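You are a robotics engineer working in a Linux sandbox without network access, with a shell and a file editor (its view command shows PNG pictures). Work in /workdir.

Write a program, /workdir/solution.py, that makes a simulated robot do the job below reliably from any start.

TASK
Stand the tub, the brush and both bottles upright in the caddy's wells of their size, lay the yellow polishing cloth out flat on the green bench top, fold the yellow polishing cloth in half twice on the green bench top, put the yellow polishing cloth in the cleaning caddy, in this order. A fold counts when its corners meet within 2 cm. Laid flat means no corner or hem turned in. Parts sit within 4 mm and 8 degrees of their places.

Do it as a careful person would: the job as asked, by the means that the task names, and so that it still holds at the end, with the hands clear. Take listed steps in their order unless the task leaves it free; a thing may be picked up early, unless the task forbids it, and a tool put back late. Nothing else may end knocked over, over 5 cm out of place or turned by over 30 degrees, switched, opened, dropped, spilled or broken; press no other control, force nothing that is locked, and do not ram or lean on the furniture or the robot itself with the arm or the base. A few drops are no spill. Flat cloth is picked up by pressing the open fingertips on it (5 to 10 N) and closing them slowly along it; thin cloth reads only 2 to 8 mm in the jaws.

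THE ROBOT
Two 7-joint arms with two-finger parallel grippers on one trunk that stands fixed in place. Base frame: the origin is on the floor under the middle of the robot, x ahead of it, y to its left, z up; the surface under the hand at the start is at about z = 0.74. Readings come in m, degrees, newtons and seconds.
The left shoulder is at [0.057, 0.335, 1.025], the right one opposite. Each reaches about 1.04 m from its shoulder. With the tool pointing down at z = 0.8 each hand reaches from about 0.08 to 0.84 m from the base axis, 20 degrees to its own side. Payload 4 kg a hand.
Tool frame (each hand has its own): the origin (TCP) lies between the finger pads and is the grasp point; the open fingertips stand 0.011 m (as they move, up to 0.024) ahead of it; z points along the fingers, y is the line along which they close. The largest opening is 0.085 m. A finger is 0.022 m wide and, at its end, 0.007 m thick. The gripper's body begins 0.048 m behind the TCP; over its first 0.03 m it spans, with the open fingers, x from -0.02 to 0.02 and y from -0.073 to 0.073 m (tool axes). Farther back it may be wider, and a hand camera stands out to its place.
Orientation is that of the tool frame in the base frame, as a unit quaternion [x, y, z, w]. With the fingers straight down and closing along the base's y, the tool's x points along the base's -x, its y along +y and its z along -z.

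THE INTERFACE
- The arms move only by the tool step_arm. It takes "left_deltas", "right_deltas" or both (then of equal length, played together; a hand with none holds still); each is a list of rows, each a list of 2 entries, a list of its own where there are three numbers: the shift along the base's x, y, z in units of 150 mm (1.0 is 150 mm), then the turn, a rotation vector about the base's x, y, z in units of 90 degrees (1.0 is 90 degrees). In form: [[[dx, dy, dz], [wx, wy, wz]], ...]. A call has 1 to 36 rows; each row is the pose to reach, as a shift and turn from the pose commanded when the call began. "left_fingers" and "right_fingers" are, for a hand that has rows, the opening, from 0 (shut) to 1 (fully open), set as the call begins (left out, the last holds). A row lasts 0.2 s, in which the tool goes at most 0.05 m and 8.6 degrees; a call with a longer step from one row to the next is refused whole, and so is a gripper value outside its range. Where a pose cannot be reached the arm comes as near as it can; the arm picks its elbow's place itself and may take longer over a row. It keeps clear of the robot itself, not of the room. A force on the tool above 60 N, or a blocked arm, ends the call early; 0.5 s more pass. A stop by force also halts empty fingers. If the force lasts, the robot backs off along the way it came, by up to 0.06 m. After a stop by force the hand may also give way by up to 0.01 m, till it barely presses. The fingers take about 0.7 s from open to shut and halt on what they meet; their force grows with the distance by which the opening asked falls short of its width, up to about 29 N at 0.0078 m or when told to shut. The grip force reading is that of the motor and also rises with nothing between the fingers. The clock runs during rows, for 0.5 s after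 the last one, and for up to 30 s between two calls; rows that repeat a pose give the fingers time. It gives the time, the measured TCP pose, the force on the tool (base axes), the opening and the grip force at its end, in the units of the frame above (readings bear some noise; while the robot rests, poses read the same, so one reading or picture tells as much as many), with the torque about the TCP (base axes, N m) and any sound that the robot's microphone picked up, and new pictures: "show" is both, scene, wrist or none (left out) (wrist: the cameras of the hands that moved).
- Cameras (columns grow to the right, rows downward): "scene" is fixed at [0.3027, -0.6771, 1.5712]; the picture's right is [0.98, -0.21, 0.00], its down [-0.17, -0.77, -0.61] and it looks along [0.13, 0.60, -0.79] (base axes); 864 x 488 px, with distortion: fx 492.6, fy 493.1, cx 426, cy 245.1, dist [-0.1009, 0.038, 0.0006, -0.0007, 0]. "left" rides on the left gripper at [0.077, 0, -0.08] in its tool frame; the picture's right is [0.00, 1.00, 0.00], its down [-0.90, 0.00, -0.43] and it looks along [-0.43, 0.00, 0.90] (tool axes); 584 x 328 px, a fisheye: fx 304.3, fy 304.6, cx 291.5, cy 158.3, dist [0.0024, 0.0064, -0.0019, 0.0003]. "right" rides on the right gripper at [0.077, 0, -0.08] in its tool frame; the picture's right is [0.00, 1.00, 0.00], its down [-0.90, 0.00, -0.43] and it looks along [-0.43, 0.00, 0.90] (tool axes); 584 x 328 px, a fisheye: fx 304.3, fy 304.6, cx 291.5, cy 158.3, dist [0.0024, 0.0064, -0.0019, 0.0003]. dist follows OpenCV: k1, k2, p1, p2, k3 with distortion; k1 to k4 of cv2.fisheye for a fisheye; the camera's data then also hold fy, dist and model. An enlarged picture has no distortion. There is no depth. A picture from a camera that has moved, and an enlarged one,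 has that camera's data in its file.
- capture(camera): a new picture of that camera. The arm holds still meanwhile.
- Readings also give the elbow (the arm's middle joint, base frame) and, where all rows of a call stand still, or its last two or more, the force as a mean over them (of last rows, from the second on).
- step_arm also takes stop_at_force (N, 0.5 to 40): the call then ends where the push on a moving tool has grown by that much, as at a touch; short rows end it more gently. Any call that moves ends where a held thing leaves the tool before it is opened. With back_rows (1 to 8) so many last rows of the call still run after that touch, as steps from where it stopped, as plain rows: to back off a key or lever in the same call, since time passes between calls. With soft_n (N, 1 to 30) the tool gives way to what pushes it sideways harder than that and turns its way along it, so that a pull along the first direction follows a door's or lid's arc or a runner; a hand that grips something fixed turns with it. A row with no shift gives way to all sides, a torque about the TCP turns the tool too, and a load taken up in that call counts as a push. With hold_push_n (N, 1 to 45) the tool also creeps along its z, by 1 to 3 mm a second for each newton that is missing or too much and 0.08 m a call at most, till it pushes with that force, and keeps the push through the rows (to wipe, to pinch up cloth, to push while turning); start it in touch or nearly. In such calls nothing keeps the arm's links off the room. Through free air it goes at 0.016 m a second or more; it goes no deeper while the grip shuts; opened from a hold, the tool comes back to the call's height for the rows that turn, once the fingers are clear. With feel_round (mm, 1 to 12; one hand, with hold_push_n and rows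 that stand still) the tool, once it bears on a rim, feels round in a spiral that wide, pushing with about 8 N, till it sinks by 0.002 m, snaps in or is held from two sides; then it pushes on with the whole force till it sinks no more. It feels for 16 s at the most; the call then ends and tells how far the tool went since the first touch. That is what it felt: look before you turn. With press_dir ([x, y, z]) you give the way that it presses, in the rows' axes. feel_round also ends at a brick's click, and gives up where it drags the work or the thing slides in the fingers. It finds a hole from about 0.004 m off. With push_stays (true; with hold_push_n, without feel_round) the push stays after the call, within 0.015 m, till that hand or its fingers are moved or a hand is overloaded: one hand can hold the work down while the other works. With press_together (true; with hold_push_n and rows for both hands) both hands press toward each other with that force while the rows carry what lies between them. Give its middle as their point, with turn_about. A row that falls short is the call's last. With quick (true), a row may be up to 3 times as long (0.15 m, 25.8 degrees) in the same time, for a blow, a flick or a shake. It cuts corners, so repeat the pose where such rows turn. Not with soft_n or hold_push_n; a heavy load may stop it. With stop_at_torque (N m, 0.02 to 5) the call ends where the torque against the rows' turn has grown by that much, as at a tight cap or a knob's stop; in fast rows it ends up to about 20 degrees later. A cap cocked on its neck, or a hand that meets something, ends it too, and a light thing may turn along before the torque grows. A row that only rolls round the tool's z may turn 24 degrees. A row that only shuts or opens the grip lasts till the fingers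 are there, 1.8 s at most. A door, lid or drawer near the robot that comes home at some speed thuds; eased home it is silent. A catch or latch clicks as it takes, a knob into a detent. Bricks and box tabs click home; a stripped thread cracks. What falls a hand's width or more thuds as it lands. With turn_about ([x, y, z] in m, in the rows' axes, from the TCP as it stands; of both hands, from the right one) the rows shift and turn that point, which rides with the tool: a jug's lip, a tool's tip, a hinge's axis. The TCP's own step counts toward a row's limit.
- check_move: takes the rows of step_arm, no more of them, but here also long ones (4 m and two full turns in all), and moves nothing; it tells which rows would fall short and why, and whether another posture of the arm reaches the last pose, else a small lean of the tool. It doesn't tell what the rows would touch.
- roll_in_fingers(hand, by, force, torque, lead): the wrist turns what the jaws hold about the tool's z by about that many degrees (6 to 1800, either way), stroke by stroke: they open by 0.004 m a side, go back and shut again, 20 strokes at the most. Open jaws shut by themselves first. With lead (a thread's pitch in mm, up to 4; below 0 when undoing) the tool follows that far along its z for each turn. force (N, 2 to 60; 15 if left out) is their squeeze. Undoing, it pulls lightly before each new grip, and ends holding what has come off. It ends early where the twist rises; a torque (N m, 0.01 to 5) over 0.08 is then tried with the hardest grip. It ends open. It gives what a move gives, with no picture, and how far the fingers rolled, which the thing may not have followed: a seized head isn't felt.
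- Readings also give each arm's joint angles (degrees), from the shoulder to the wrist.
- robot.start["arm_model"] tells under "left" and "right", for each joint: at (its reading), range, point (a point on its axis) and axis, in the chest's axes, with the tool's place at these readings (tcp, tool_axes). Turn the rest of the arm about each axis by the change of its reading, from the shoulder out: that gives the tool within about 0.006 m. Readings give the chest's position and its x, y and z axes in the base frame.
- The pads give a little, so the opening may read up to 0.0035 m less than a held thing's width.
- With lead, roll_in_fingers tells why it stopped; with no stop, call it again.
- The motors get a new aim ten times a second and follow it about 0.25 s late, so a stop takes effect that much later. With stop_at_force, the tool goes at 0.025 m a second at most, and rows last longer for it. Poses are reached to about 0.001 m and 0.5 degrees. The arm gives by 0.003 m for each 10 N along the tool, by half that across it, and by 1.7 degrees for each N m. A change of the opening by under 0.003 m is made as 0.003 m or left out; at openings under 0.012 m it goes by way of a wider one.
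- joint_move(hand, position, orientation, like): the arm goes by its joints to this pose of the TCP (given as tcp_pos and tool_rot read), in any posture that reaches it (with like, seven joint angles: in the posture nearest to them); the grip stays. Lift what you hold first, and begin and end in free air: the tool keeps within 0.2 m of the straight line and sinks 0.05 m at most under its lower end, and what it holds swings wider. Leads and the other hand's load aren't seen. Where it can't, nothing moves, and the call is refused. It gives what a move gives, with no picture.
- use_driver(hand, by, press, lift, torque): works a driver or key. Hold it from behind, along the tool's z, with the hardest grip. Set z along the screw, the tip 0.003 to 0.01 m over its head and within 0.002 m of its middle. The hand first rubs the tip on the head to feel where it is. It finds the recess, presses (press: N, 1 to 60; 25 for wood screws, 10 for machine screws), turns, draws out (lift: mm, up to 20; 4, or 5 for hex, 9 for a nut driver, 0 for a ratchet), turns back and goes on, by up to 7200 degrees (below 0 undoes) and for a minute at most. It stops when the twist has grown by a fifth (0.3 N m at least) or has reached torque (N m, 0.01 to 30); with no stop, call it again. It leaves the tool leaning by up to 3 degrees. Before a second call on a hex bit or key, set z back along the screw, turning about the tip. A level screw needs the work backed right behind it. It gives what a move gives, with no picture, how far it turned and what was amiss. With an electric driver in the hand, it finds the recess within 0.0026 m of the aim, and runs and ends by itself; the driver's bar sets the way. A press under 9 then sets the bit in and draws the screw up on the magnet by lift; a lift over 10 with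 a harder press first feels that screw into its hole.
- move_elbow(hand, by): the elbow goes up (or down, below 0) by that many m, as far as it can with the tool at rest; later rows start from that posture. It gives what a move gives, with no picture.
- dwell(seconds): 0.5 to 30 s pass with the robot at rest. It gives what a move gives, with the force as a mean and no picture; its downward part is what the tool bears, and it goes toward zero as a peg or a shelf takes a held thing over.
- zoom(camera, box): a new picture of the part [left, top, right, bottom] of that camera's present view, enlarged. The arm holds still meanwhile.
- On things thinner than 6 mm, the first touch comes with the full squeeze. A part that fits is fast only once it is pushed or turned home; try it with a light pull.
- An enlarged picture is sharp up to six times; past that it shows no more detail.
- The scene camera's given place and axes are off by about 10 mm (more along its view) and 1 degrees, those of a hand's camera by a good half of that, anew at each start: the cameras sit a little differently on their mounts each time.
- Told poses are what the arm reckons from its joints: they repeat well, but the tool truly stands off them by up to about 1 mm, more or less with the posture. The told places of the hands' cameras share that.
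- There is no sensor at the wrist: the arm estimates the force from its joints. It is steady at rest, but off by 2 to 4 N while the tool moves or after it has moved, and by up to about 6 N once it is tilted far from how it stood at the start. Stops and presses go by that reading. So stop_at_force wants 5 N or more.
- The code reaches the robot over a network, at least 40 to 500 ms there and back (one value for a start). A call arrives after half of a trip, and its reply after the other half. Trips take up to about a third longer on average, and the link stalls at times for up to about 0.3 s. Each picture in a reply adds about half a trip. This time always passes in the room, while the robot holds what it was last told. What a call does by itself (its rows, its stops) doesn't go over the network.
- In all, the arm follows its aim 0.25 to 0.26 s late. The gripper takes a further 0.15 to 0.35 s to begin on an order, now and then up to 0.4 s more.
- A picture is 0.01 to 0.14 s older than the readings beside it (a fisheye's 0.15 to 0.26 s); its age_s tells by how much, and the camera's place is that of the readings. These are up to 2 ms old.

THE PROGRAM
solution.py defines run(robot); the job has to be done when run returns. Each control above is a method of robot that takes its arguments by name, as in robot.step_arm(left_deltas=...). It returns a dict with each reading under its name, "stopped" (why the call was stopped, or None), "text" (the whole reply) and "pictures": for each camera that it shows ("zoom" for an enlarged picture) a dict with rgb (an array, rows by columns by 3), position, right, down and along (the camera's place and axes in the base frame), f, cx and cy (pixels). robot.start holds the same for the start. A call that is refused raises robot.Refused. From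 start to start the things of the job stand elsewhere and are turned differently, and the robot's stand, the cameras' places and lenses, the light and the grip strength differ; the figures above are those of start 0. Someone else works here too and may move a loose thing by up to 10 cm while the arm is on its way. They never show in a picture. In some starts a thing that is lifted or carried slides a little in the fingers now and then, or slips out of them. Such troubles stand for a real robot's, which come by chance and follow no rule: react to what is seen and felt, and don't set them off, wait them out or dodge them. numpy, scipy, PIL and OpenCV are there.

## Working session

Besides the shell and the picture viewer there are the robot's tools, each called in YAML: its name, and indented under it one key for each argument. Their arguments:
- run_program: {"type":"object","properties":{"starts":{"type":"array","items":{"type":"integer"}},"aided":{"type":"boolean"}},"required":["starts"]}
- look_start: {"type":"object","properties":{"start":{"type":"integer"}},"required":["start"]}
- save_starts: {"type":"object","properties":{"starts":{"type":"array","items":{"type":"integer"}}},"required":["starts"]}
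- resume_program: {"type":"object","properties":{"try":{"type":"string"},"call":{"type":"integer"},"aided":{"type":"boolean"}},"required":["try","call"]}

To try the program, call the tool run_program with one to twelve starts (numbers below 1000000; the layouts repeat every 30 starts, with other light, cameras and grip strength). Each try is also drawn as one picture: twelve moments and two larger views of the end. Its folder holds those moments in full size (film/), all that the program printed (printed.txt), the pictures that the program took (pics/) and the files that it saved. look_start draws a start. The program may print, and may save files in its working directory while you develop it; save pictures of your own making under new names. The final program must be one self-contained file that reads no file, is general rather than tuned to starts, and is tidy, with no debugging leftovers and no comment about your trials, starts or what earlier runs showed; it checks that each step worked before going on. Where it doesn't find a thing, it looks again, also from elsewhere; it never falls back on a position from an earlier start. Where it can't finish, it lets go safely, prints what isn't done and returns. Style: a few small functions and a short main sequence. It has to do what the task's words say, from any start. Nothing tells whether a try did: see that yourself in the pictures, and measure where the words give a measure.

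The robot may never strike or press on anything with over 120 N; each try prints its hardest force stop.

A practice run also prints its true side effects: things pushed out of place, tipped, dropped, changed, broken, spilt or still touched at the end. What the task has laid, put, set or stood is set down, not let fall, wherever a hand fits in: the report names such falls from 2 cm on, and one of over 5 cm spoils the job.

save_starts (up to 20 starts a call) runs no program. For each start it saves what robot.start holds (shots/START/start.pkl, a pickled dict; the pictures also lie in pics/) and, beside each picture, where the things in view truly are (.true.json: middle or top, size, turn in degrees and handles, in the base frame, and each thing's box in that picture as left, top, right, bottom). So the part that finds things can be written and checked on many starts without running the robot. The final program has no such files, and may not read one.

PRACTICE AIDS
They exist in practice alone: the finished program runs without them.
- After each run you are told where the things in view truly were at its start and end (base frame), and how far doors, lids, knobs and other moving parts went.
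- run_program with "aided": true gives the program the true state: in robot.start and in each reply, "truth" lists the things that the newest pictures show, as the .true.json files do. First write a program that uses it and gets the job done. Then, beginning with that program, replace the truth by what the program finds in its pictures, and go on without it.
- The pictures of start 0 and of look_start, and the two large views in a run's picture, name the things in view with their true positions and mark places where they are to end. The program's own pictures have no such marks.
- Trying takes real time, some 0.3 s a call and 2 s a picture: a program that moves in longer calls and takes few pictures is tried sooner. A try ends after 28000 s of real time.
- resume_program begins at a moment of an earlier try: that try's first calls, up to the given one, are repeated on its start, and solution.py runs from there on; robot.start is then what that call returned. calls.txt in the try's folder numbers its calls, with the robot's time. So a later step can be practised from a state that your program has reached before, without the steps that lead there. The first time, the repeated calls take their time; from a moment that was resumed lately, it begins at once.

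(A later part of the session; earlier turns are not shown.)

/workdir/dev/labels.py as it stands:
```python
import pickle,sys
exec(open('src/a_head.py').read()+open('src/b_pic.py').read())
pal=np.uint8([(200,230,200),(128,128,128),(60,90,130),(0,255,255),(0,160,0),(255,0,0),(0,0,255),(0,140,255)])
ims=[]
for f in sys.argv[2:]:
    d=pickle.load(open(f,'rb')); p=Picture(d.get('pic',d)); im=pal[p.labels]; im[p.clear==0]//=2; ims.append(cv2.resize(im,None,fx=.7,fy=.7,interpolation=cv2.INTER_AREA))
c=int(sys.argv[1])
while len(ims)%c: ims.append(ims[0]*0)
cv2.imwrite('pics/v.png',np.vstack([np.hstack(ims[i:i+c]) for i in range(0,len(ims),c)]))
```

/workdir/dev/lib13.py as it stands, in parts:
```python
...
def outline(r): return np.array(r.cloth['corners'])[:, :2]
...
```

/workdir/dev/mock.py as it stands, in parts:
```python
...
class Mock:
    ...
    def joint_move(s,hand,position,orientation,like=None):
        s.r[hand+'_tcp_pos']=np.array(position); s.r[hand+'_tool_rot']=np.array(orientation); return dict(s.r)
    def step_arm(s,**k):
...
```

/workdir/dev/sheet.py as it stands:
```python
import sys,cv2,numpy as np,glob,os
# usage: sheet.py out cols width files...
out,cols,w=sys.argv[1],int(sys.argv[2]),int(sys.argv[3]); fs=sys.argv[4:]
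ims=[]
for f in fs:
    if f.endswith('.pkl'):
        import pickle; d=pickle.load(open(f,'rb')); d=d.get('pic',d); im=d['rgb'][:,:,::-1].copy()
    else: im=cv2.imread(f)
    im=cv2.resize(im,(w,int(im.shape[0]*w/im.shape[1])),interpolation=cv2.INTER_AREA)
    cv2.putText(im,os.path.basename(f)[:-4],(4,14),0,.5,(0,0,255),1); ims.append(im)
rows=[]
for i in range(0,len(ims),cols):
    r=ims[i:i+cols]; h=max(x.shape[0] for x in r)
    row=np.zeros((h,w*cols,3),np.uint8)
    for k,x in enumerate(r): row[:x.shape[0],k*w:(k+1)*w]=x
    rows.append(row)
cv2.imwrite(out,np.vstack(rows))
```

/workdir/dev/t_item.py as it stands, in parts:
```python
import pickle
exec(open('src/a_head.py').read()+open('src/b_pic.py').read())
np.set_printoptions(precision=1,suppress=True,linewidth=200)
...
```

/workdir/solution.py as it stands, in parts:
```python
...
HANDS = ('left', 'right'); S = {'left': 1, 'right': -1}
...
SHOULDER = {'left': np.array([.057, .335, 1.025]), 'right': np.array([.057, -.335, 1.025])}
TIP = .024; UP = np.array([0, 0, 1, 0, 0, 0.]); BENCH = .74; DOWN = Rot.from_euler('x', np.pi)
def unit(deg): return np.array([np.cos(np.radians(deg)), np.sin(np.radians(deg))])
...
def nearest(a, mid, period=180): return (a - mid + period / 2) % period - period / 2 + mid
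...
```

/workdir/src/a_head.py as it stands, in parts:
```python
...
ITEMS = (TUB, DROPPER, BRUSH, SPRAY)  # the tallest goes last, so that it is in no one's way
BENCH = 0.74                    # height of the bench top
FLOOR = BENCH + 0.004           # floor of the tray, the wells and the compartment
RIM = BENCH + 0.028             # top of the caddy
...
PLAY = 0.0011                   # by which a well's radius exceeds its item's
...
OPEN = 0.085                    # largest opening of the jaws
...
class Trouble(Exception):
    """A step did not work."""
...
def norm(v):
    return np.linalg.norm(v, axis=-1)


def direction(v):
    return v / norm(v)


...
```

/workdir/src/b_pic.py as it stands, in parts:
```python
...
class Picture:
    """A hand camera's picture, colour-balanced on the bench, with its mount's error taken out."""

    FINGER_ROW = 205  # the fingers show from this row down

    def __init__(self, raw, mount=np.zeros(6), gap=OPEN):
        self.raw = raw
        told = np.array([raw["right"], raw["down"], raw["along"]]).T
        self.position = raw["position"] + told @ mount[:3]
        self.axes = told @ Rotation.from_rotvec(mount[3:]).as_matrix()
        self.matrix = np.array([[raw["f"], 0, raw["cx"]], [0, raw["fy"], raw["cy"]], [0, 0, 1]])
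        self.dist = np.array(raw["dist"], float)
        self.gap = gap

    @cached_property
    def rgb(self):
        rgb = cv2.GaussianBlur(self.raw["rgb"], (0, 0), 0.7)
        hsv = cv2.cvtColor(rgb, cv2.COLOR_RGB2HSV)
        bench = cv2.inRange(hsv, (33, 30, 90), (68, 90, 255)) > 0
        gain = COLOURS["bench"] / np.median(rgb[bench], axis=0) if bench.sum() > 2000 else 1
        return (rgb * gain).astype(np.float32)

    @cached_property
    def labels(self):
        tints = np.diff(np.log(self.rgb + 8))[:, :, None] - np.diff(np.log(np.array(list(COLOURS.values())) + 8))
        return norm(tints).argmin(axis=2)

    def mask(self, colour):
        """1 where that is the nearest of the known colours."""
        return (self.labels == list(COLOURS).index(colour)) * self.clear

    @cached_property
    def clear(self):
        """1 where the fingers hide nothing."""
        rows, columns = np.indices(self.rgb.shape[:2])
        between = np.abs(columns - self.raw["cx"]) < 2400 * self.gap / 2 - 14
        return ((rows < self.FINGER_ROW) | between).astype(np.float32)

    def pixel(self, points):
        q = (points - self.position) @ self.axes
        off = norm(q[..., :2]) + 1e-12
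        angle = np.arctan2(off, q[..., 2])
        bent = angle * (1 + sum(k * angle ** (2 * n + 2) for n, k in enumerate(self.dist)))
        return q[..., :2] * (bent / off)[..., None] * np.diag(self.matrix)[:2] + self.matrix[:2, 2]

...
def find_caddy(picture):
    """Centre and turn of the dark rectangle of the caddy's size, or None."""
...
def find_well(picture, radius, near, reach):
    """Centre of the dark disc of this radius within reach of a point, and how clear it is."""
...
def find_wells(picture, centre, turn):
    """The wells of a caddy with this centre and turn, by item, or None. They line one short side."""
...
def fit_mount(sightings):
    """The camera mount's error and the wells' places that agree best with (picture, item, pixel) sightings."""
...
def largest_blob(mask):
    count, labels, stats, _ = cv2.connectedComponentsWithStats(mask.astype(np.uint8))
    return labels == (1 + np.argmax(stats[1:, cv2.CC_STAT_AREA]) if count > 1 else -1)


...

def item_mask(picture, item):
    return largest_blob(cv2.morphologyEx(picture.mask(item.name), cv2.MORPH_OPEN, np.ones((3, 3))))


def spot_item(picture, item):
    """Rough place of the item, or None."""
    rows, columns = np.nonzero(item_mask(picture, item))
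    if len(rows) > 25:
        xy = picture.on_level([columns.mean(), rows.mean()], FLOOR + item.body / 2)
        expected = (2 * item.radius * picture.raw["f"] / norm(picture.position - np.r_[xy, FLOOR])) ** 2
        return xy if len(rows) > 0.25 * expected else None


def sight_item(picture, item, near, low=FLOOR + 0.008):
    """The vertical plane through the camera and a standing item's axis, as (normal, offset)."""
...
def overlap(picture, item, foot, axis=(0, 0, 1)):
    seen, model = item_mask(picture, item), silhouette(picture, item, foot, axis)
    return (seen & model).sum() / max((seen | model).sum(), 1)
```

View /workdir/pics/v.png

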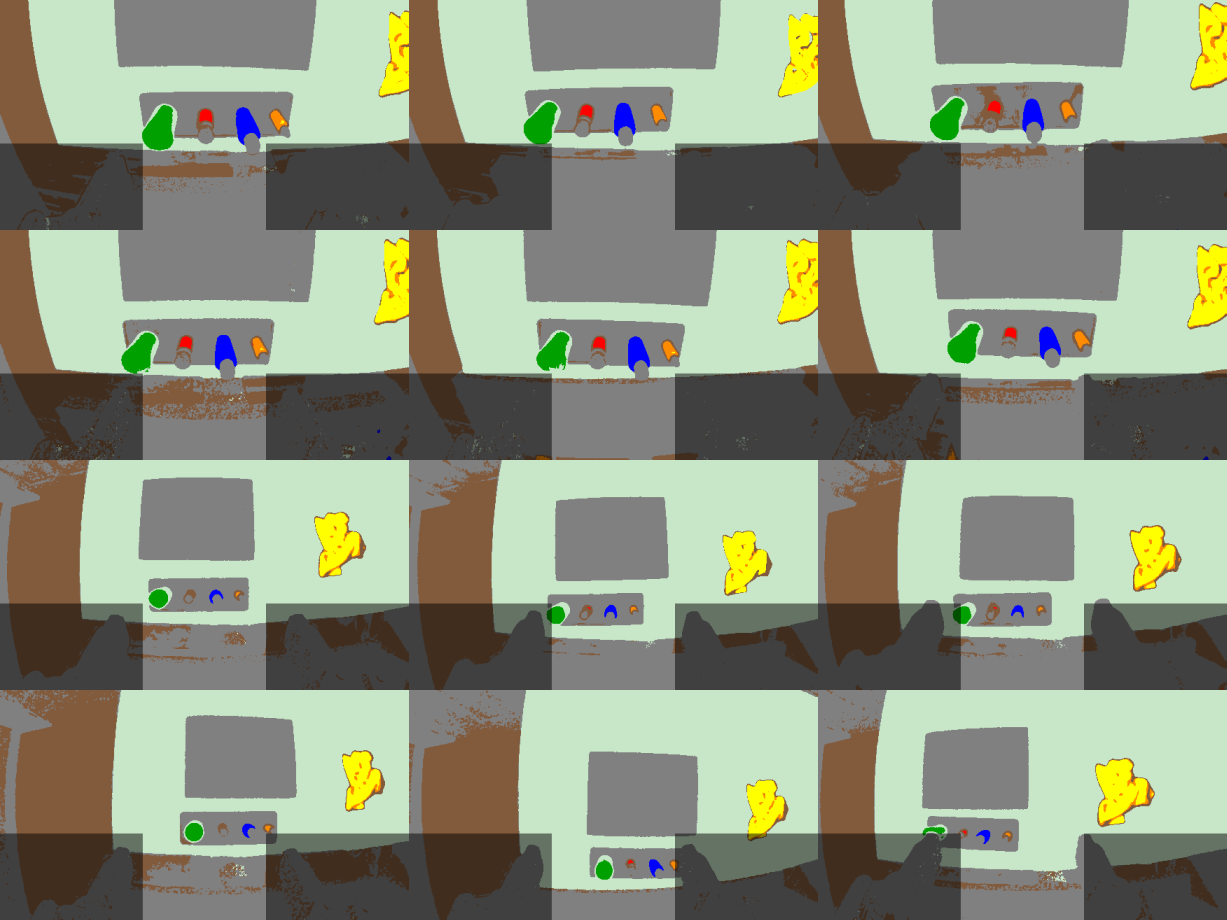

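```bash
cd /workdir && python3 - <<'E'
s=open('src/b_pic.py').read()
s=s.replace('''    FINGER_ROW = 205  # the fingers show from this row down

''','')
a=s.index('        between = np.abs'); b=s.index('    def pixel(')
s=s[:a]+'''        beyond_pad = np.abs(columns - self.raw["cx"]) - 1200 * self.gap
        finger = (rows > 198) & (beyond_pad > -14) & (beyond_pad < 38 + 1.2 * np.maximum(rows - 228, 0))
        return np.float32(~finger & ((rows < 272) | (beyond_pad < -14)))

'''+s[b:]
a=s.index('def item_mask'); b=s.index('def spot_item')
s=s[:a]+'''def item_mask(picture, item):
    mask = picture.mask(item.name)
    cloth = largest_blob(picture.mask("cloth"))
    if cloth.sum() > 300:
        mask *= cv2.morphologyEx(np.uint8(cloth), cv2.MORPH_CLOSE, np.ones((15, 15))) == 0
    return largest_blob(cv2.morphologyEx(mask, cv2.MORPH_OPEN, np.ones((3, 3))))


'''+s[b:]
open('src/b_pic.py','w').write(s)
E
cat > src/c_rig.py <<'E'
# ---------------------------------------------------------------- arms
# A pose is [x, y, z, heading, pitch, roll] of the shut fingertips, in m and degrees. The heading is
# the azimuth of the camera's side; pitch leans the fingers toward it, roll to the left of it.

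UP = np.array([0, 0, 1.0, 0, 0, 0])
DOWN = Rotation.from_euler("x", np.pi)
ELBOW_OUT = [-15, 35, -40, 90, 25, 70, 0]
PARK = {"left": np.array([0.45, 0.42, 1.02, 0, 0, 0]), "right": np.array([0.45, -0.5, 1.02, 0, 0, 0])}


def pose(xy, z, heading=0.0, pitch=0.0, roll=0.0):
    return np.array([*xy, z, heading, pitch, roll], float)


def rotation(q):
    return Rotation.from_euler("ZXY", [q[3], q[5], -q[4]], degrees=True) * DOWN


def tcp(q):
    return q[:3] - rotation(q).apply([0, 0, TIP])


def leaned(q, lean):
    """The pose with its fingers leaned further by a horizontal vector, in degrees."""
    return q + [0, 0, 0, 0, np.dot(lean, unit(q[3])), np.dot(lean, unit(q[3] + 90))]


def in_reach(hand, q):
    wrist = q[:3] - rotation(q).apply([0, 0, 0.3335])
    return 0.27 <= norm(wrist - SHOULDER[hand]) <= 0.708


LEANS = sorted(np.arange(-45, 45.1, 0.5), key=abs)


def reachable(hand, q, level=False):
    """The pose, leaned as little as the arm needs; with level, both fingertips stay equally high."""
    along = unit(q[3]) if level else direction(q[:2] - SHOULDER[hand][:2])
    return next((t for t in (leaned(q, a * along) for a in LEANS) if in_reach(hand, t)), q)


def viewpoint(hand, xy, distance, heading=0.0, pitch=17.5):
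    """A pose from which the hand's camera sees a place on the bench, clear of the fingers."""
    for lean in LEANS:
        q = leaned(pose((0, 0), 0, heading, pitch), lean * direction(xy - SHOULDER[hand][:2]))
        q[:3] = np.r_[xy, BENCH] - rotation(q).apply(distance * np.array([-0.3, 0, 0.954]) + [0.077, 0, -0.08 - TIP])
        if in_reach(hand, q):
            break
    return q


class Rig:
    """The robot, moved through poses."""

    def __init__(self, robot):
        self.robot = robot
        self.pose = {hand: np.zeros(6) for hand in HANDS}
        self.mount = {hand: np.zeros(6) for hand in HANDS}
        self.note(robot.start)

    def note(self, reply):
        self.reply = reply
        for hand in HANDS:
            turn = Rotation.from_quat(reply[hand + "_tool_rot"])
            heading, roll, pitch = (turn * DOWN).as_euler("ZXY", degrees=True)
            tip = reply[hand + "_tcp_pos"] + turn.apply([0, 0, TIP])
            self.pose[hand] = np.array([*tip, nearest(heading, self.pose[hand][3], 360), -pitch, roll])

    def gap(self, hand):
        return self.reply[hand + "_finger_gap"]

    def rows(self, ways, step):
        """Evenly paced poses along each hand's way, as many for each hand."""
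        ways = {hand: np.vstack([self.pose[hand], way]) for hand, way in ways.items()}
        legs = np.diff(list(ways.values()), axis=1)
        counts = np.ceil(np.maximum(norm(legs[..., :3]) / step, norm(legs[..., 3:]) / 5.5).max(axis=0) + 1e-6)
        return {hand: [q if np.array_equal(a, b) else reachable(hand, q) for a, b, n in zip(way, way[1:], counts)
                       for q in np.linspace(a, b, int(n) + 1)[1:]] for hand, way in ways.items()}

    def move(self, ways, gap=None, step=0.04, wait=0, **options):
        """Take hands through their poses together. Returns why that was cut short, or None."""
        rows = {hand: way + way[-1:] * wait for hand, way in self.rows(ways, step).items()}
        for first in range(0, len(next(iter(rows.values()))), 36):
            for hand, way in rows.items():
                start, part = self.pose[hand], way[first:first + 36]
                turns = [(rotation(q) * rotation(start).inv()).as_rotvec() / (np.pi / 2) for q in part]
                options[hand + "_deltas"] = [[list((tcp(q) - tcp(start)) / 0.15), list(w)] for q, w in zip(part, turns)]
                if gap is not None:
                    options[hand + "_fingers"] = min(gap / OPEN, 1.0)
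                self.pose[hand] = part[-1]
            self.note(self.robot.step_arm(**options))
            if self.reply["stopped"]:
                return self.reply["stopped"]

    def shift(self, hands, by=(0, 0, 0), **options):
        return self.move({hand: self.pose[hand] + [*by, 0, 0, 0] for hand in hands}, **options)

    def rise(self, hands=HANDS, z=0.93):
        low = [hand for hand in hands if self.pose[hand][2] < z - 0.005]
        if low:
            self.move({hand: self.pose[hand] + (z - self.pose[hand][2]) * UP for hand in low})

    def swing(self, hand, q):
        """Go to a pose in free air by the joints, which unwinds the arm's posture."""
        self.rise([hand])
        self.pose[hand] = q
        self.note(self.robot.joint_move(hand=hand, position=list(tcp(q)), orientation=list(rotation(q).as_quat()), like=ELBOW_OUT))

    def look(self, hand, q=None, **options):
        """The picture of the hand's camera, from that pose if one is given."""
        if q is not None:
            self.move({hand: q}, wait=1, **options)
        return Picture(self.robot.capture(camera=hand)["pictures"][hand], self.mount[hand], self.gap(hand))


E
cat > src/d_items.py <<'E'
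# ---------------------------------------------------------------- the caddy and its items

GRASP_HEADING = -45             # aslant to the rows in the tray and in the caddy
GRASP_Z = RIM + 0.007           # fingertips just over the caddy's top when the item is seated
HOVER = 0.115                   # lift that clears the tallest item


class Caddy(NamedTuple):
    centre: np.ndarray
    turn: float                 # azimuth of the row of wells, which lie to the right of it
    wells: dict


def search(rig, hand, around, find, what, distance=0.52, pitch=17.5):
    """What `find` makes of the first picture in which it finds anything, trying several viewpoints."""
    for shift, heading in (((0, 0), 0), ((0.1, 0), 0), ((0, -0.1), -60), ((0, 0.1), 60), ((-0.08, 0), 0), ((0.15, 0), -90)):
        found = find(rig.look(hand, viewpoint(hand, np.add(around, shift), distance, heading, pitch), gap=OPEN))
        if found is not None:
            return found
    raise Trouble(f"the {what} was not found")


def empty_caddy(picture):
    place = find_caddy(picture)
    return place and find_wells(picture, *place)


def calibrate(rig, hand):
    """Find the hand camera's true place on its mount by seeing the empty wells from all sides."""
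    for _ in range(3):
        wells = search(rig, hand, (0.5, 0.13), empty_caddy, "caddy")
        middle, sightings = np.mean(list(wells.values()), axis=0), []
        for distance, heading, pitch in ((0.45, 0, 17.5), (0.26, 90, 0), (0.3, 0, 17.5), (0.26, -90, 0)):
            picture = rig.look(hand, viewpoint(hand, middle, distance, heading, pitch))
            found = {item: find_well(picture, item.radius + PLAY, xy, 0.02) for item, xy in wells.items()}
            sightings += [(picture.raw, item, picture.pixel(np.r_[xy, RIM])) for item, (xy, score) in found.items() if score > 0.75]
        if len(sightings) >= 14:
            mount, wells, misfit = fit_mount(sightings)
            if misfit < 1.5:
                rig.mount[hand] = mount
                return wells
    raise Trouble(f"the {hand} camera could not be calibrated")


def locate_item(rig, item, near):
    """Hover over the item and return its exact place if it stands there, else None."""
    planes, overlaps = [], []
    for heading in (GRASP_HEADING + 90, GRASP_HEADING):
        hover = reachable("left", pose(near - 0.015 * unit(heading + 180), GRASP_Z + HOVER, heading), True)
        picture = rig.look("left", hover, gap=OPEN)
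        near = spot_item(picture, item)
        if near is None:
            return None
        planes.append((picture, *sight_item(picture, item, near)))
    xy = np.linalg.solve([p[1] for p in planes], [p[2] for p in planes])
    return xy if min(overlap(p[0], item, np.r_[xy, FLOOR]) for p in planes) > 0.4 else None


def grasp_item(rig, item, xy):
    q = reachable("left", pose(xy, GRASP_Z, GRASP_HEADING), True)
    width = 2 * item.radius
    if rig.move({"left": [q + HOVER * UP, q + 0.07 * UP]}, gap=width + 0.016) or rig.move({"left": q}, step=0.015, stop_at_force=12):
        raise Trouble(f"the way down to the {item.name} was blocked")
    rig.move({"left": q})
    rig.shift(["left"], gap=width - 0.008)
    if abs(rig.gap("left") - width) > 0.005:
        raise Trouble(f"the {item.name} was missed")
    held = rig.pose["left"].copy()
    foot = np.dot(xy - held[:2], unit(held[3])) * unit(held[3])
    rig.shift(["left"], [0, 0, HOVER], step=0.025)
    return held, foot


def insert_item(rig, item, held, foot, near):
    """Lower the held item into the well near that place."""
    picture = rig.look("left", pose(near - foot - 0.015 * unit(held[3]), held[2] + HOVER, *held[3:]), step=0.03)
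    well, score = find_well(picture, item.radius + PLAY, near, 0.02)
    print("well", well - near, score)
    seated = pose(well - foot, held[2], *held[3:])
    rig.move({"left": [seated + HOVER * UP, seated + 0.03 * UP]}, step=0.025)
    rig.move({"left": seated + 0.028 * UP})
    rig.move({"left": seated - 0.003 * UP}, step=0.004, stop_at_force=6)
    if rig.pose["left"][2] > seated[2] + 0.006:
        rig.shift(["left"], hold_push_n=10, feel_round=4, wait=2)
        rig.move({"left": np.r_[rig.pose["left"][:2], seated[2] - 0.003, held[3:]]}, step=0.004, stop_at_force=8)
    print("RESULT", item.name, (rig.pose["left"] - seated) * [1000, 1000, 1000, 1, 1, 1], rig.gap("left"))
    rig.shift(["left"], gap=2 * item.radius + 0.012)
    rig.shift(["left"], [0, 0, HOVER])


E
cat > dev/dbg.py <<'E'
# ---- development only
import pickle, time, builtins
np.set_printoptions(precision=4, suppress=True, linewidth=200)
_log = open('log.txt', 'a'); _t0 = time.time()
def print(*a): builtins.print(*a, file=_log, flush=True)
class Spy:
    def __init__(s, robot): s.r = robot; s.start = robot.start; s.Refused = robot.Refused; s.n = 0; s.calls = 0; s.truth = None
    def __getattr__(s, name):
        import sys
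        def call(**kw):
            f = sys._getframe(1); chain = []
            while f and f.f_code.co_name != 'run': chain.append(f.f_code.co_name); f = f.f_back
            chain = [c for c in chain if c not in ('move', 'shift', 'look', '<lambda>', '<genexpr>', '<listcomp>', '<dictcomp>')][:2]
            try: r = getattr(s.r, name)(**kw)
            except s.Refused as e: print('REFUSED', name, chain, e); raise
            s.calls += 1
            if name in ('capture', 'zoom'):
                p = next(iter(r['pictures'].values())); s.n += 1; s.truth = r.get('truth'); rig = sys._getframe(1).f_locals.get('self'); h = kw['camera']
                pickle.dump({'pic': p, 'truth': s.truth, 'mount': rig.mount[h], 'gap': rig.gap(h)}, open('%03d_%s.pkl' % (s.n, chain[0]), 'wb'))
                th = [t for t in s.truth or [] if 'own_corners' in t]
                print(f'#{s.calls} pic', s.n, h, chain, *([th[0]['own_corners'], th[0]['top_z'], th[0]['lies_open']] if th else []))
            else:
                hands = [h for h in HANDS if h + '_deltas' in kw or kw.get('hand') == h]
                extra = [l for l in r['text'].split('\n') if not l.startswith(('left_', 'right_', 'chest', 't:', 'left joints', 'right joints', 'stops so far'))]
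                print(f"#{s.calls} {time.time()-_t0:.0f}s t={r['t']}", chain, name[0], *[f"| {h[0]} {np.round(r[h+'_tcp_pos'],4)} F{r[h+'_wrist_force']} g{r[h+'_finger_gap']*1000:.1f}/{r[h+'_gripper_force']:.0f} q{np.round(r[h+'_joint angles']).astype(int).tolist()}".replace(', ', ',') for h in hands])
                if extra: print('   TEXT', extra)
            return r
        return call
_run = run
def run(robot): _run(Spy(robot))
E
cat > dev/e15.py <<'E'
def run(robot):
    rig = Rig(robot)
    for hand in HANDS: rig.swing(hand, PARK[hand])
    wells = calibrate(rig, "left"); print("RESULT mount", rig.mount["left"] * [1000, 1000, 1000, 57.3, 57.3, 57.3])
    for item in ITEMS:
        try:
            around = np.mean(list(wells.values()), axis=0) + [-0.16, 0.11]
            near = search(rig, "left", around, lambda p: spot_item(p, item), item.name, 0.42, -8)
            xy = locate_item(rig, item, near); print("RESULT", item.name, near, xy)
            if xy is None: continue
            held, foot = grasp_item(rig, item, xy); rig.look("left")
            insert_item(rig, item, held, foot, wells[item])
        except Trouble as e:
            print("RESULT trouble", e); rig.shift(["left"], gap=.06); rig.rise()
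    rig.look("left", viewpoint("left", np.mean(list(wells.values()), axis=0), .35, 90, 0), gap=OPEN)
E
cat > dev/build.sh <<'E'
#!/bin/bash
# build.sh [main file] : debug build ; build.sh final
cd /workdir
if [ "$1" = final ]; then cat src/[a-z]_*.py | grep -v '# *DEV$' > solution.py; else cat src/[a-z]_*.py $1 dev/dbg.py > solution.py; fi
python3 -m py_compile solution.py
E
chmod +x dev/build.sh; dev/build.sh dev/e15.py; python3 dev/t_item.py; cat dev/res.sh
```

```text
3 9 [-2.7  0.9] 0.81 0.88 | NONE | NONE | 4 [-0.7 -1. ] 0.64 0.54
5 9 [-0.6  0.4] 0.82 0.87 | NONE | NONE | 5 [-1.5 -0.3] 0.63 0.54
6 6 [-1.5 -0.3] 0.74 0.88 | NONE | NONE | 4 [-0.1 -0.7] 0.61 0.55
7 13 [-0.2  0. ] 0.73 0.81 | 3 [-19.6 -17.5] 0.06 0.00 | NONE | 3 [0.6 0.4] 0.58 0.49
8 7 [ 0.  -0.4] 0.76 0.87 | 381 [-4.8 -4.5] 0.46 0.00 | NONE | 7 [ 0.4 -0.9] 0.64 0.54
9 8 [-0.7  0. ] 0.74 0.85 | 5 [-0.9 -0. ] 0.51 0.37 | NONE | 5 [-0.7  0.4] 0.60 0.59
11 11 [-1.1  0.2] 0.68 0.88 | 308 [-74.9 -45.1] 0.00 0.00 | NONE | 5 [-0.2 -0.1] 0.64 0.58
13 11 [-4.  -0.7] 0.78 0.84 | 321 [-87.5 -47.6] 0.00 0.00 | NONE | 6 [-0.7 -1.3] 0.57 0.55
24 4 [-0.1  0. ] 0.70 0.85 | 4 [-84.7 -48.5] 0.00 0.00 | NONE | 3 [-1.3 -0.1] 0.60 0.58
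15 7 [-0.4  1.1] 0.80 0.87 | 5 [5.  4.3] 0.55 0.00 | NONE | 5 [0.2 0.1] 0.59 0.49
4 10 [ 0.7 -0.6] 0.68 0.86 | 7 [-81.8 -50.9] 0.00 0.00 | NONE | 4 [-0.3 -0.1] 0.63 0.57
23 NONE | 401 [-47.3 -32.4] 0.00 0.00 | NONE | 6 [-1.3 -0.4] 0.57 0.50
#!/bin/bash
for d in $(ls -d runs/$1_start* | sort -t t -k3 -n); do echo "== ${d#*start}"; grep -h "RESULT\|SHORT\|stopped in\|Error" $d/log.txt | grep -v TEXT | sed 's/^RESULT //' | tr -s ' ' | cut -c1-${2:-170}; done
```

```bash
cd /workdir && python3 dev/labels.py 3 $(for s in 11 13 24 4 7 15; do echo runs/014_start$s/tray1.pkl;done); cp pics/v.png pics/v1.png; python3 dev/sheet.py pics/v2.png 3 409 $(for s in 11 13 24; do echo runs/014_start$s/tray1.pkl;done); python3 -c "
import cv2,numpy as np
a,b=cv2.imread('pics/v1.png'),cv2.imread('pics/v2.png'); cv2.imwrite('pics/v.png',np.vstack([a,b]))"
```

```text
(no output)
```

View /workdir/pics/v.png

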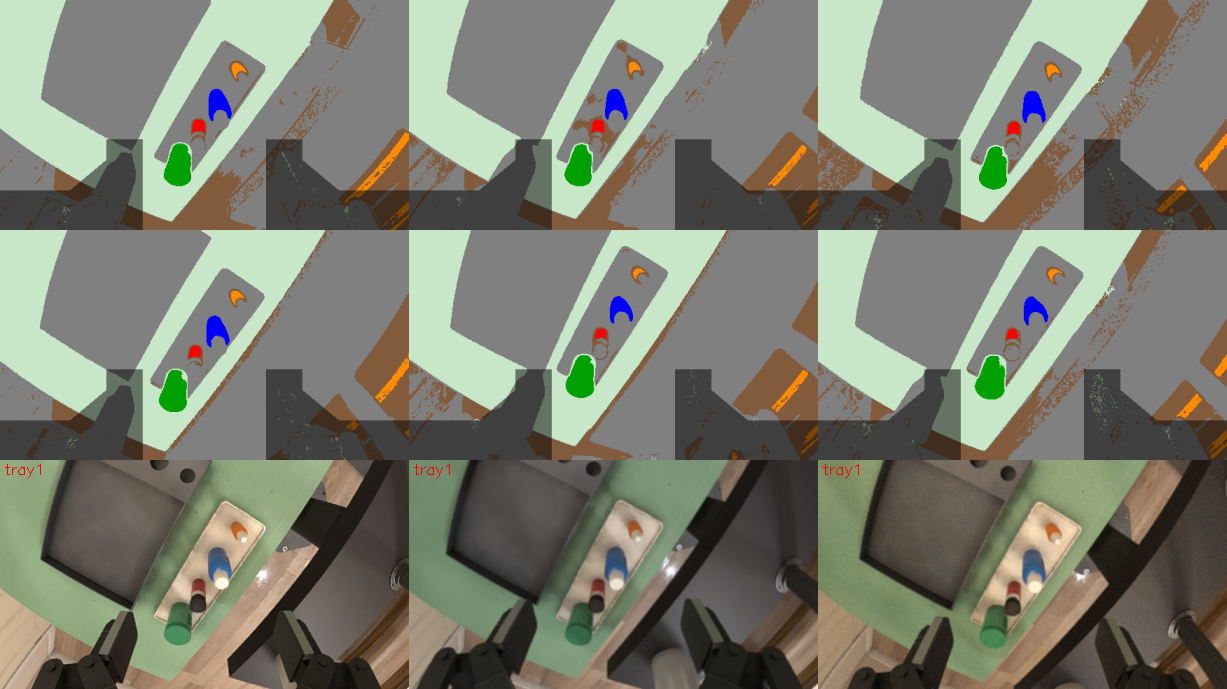

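```bash
cd /workdir && python3 - <<'E'
s=open('src/b_pic.py').read()
s=s.replace('''    def pixel(self, points):''','''    @cached_property
    def over_bench(self):
        """1 within the bench top's outline."""
        bench = cv2.findNonZero(cv2.erode(self.mask("bench"), np.ones((9, 9))))
        inside = np.zeros_like(self.clear)
        if bench is not None:
            cv2.fillConvexPoly(inside, cv2.convexHull(bench), 1)
        return cv2.dilate(inside, np.ones((31, 31)))

    def pixel(self, points):''')
s=s.replace('''    mask = picture.mask(item.name)
''','''    mask = picture.mask(item.name) * picture.over_bench
''')
open('src/b_pic.py','w').write(s)
s=open('src/d_items.py').read()
a=s.index('    planes, overlaps = [], []'); b=s.index('def grasp_item')
s=s[:a]+'''    pictures = []
    for heading in (GRASP_HEADING + 90, GRASP_HEADING):
        hover = reachable("left", pose(near + 0.045 * unit(heading), GRASP_Z + HOVER, heading), True)
        pictures.append(rig.look("left", hover, gap=OPEN))
        near = spot_item(pictures[-1], item)
        if near is None:
            return None
    for _ in range(3):
        near = np.linalg.solve(*zip(*(sight_item(picture, item, near) for picture in pictures)))
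    print("overlap", [overlap(picture, item, np.r_[near, FLOOR]) for picture in pictures])  # DEV
    return near if min(overlap(picture, item, np.r_[near, FLOOR]) for picture in pictures) > 0.3 else None


'''+s[b:]
open('src/d_items.py','w').write(s)
E
dev/build.sh dev/e15.py; python3 dev/t_item.py | cut -c1-120 | head -12; cat dev/mock.py | head -40
```

```text
3 9 [-2.7  0.9] 0.81 0.88 | NONE | NONE | 4 [-0.7 -1. ] 0.64 0.54
5 9 [-0.6  0.4] 0.82 0.87 | NONE | NONE | 5 [-1.5 -0.3] 0.63 0.54
6 6 [-1.5 -0.3] 0.74 0.88 | NONE | NONE | 4 [-0.1 -0.7] 0.61 0.55
7 13 [-0.2  0. ] 0.73 0.81 | 3 [1.3 0.7] 0.49 0.25 | NONE | 3 [0.6 0.4] 0.58 0.49
8 7 [ 0.  -0.4] 0.76 0.87 | 381 [ 0.3 -0.8] 0.52 0.40 | NONE | 7 [ 0.4 -0.9] 0.64 0.54
9 8 [-0.7  0. ] 0.74 0.85 | 5 [-0.9 -0. ] 0.51 0.37 | NONE | 5 [-0.7  0.4] 0.60 0.59
11 11 [-1.1  0.2] 0.68 0.88 | 308 [-0.1 -0. ] 0.54 0.42 | NONE | 5 [-0.2 -0.1] 0.64 0.58
13 11 [-4.  -0.7] 0.78 0.84 | 321 [ 1.5 -1.5] 0.46 0.33 | NONE | 6 [-0.7 -1.3] 0.57 0.55
24 4 [-0.1  0. ] 0.70 0.85 | 4 [-1.8 -0.6] 0.50 0.35 | NONE | 3 [-1.3 -0.1] 0.60 0.58
15 7 [-0.4  1.1] 0.80 0.87 | 5 [-0.8 -0.5] 0.56 0.27 | NONE | 5 [0.2 0.1] 0.59 0.49
4 10 [ 0.7 -0.6] 0.68 0.86 | 7 [-1.2 -0.3] 0.51 0.37 | NONE | 4 [-0.3 -0.1] 0.63 0.57
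23 NONE | 401 [-0.3 -0.2] 0.50 0.27 | NONE | 6 [-1.3 -0.4] 0.57 0.50
# kinematic stand-in for the robot: checks row limits and crashes of an experiment, nothing else
import sys,os,pickle,json,glob,numpy as np
from scipy.spatial.transform import Rotation as Rot
class Refused(Exception): pass
class Mock:
    Refused=Refused
    def __init__(s,run):
        st=int(run.split('start')[-1]); s.run=run; s.start=pickle.load(open(f'/workdir/shots/{st%30}/start.pkl','rb')); s.r={k:v for k,v in s.start.items() if k!='pictures'}
        t=json.load(open(glob.glob(f'/workdir/shots/{st%30}/pics/*scene*.true.json')[0])); s.start['truth']=t if isinstance(t,list) else t['things']; s.r['text']=''; s.r['stopped']=None; s.t=0
    def joint_move(s,hand,position,orientation,like=None):
        s.r[hand+'_tcp_pos']=np.array(position); s.r[hand+'_tool_rot']=np.array(orientation); return dict(s.r)
    def step_arm(s,**k):
        for h in('left','right'):
            if h+'_deltas' not in k: continue
            d=np.array(k[h+'_deltas']); assert 1<=len(d)<=36
            P=np.vstack([[0,0,0],d[:,0]*.15]); Q=Rot.from_rotvec(np.vstack([[0,0,0],d[:,1]*np.pi/2]))
            a=np.linalg.norm(np.diff(P,axis=0),axis=1).max(); b=np.degrees((Q[1:]*Q[:-1].inv()).magnitude()).max()
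            if a>.05 or b>8.6: raise Refused(f'{h} {a} {b}')
            s.r[h+'_tcp_pos']=s.r[h+'_tcp_pos']+P[-1]; s.r[h+'_tool_rot']=(Q[-1]*Rot.from_quat(s.r[h+'_tool_rot'])).as_quat(); n=len(d)
        s.t+=n*.2+.5; s.r['t']=round(s.t,1); return dict(s.r)
```

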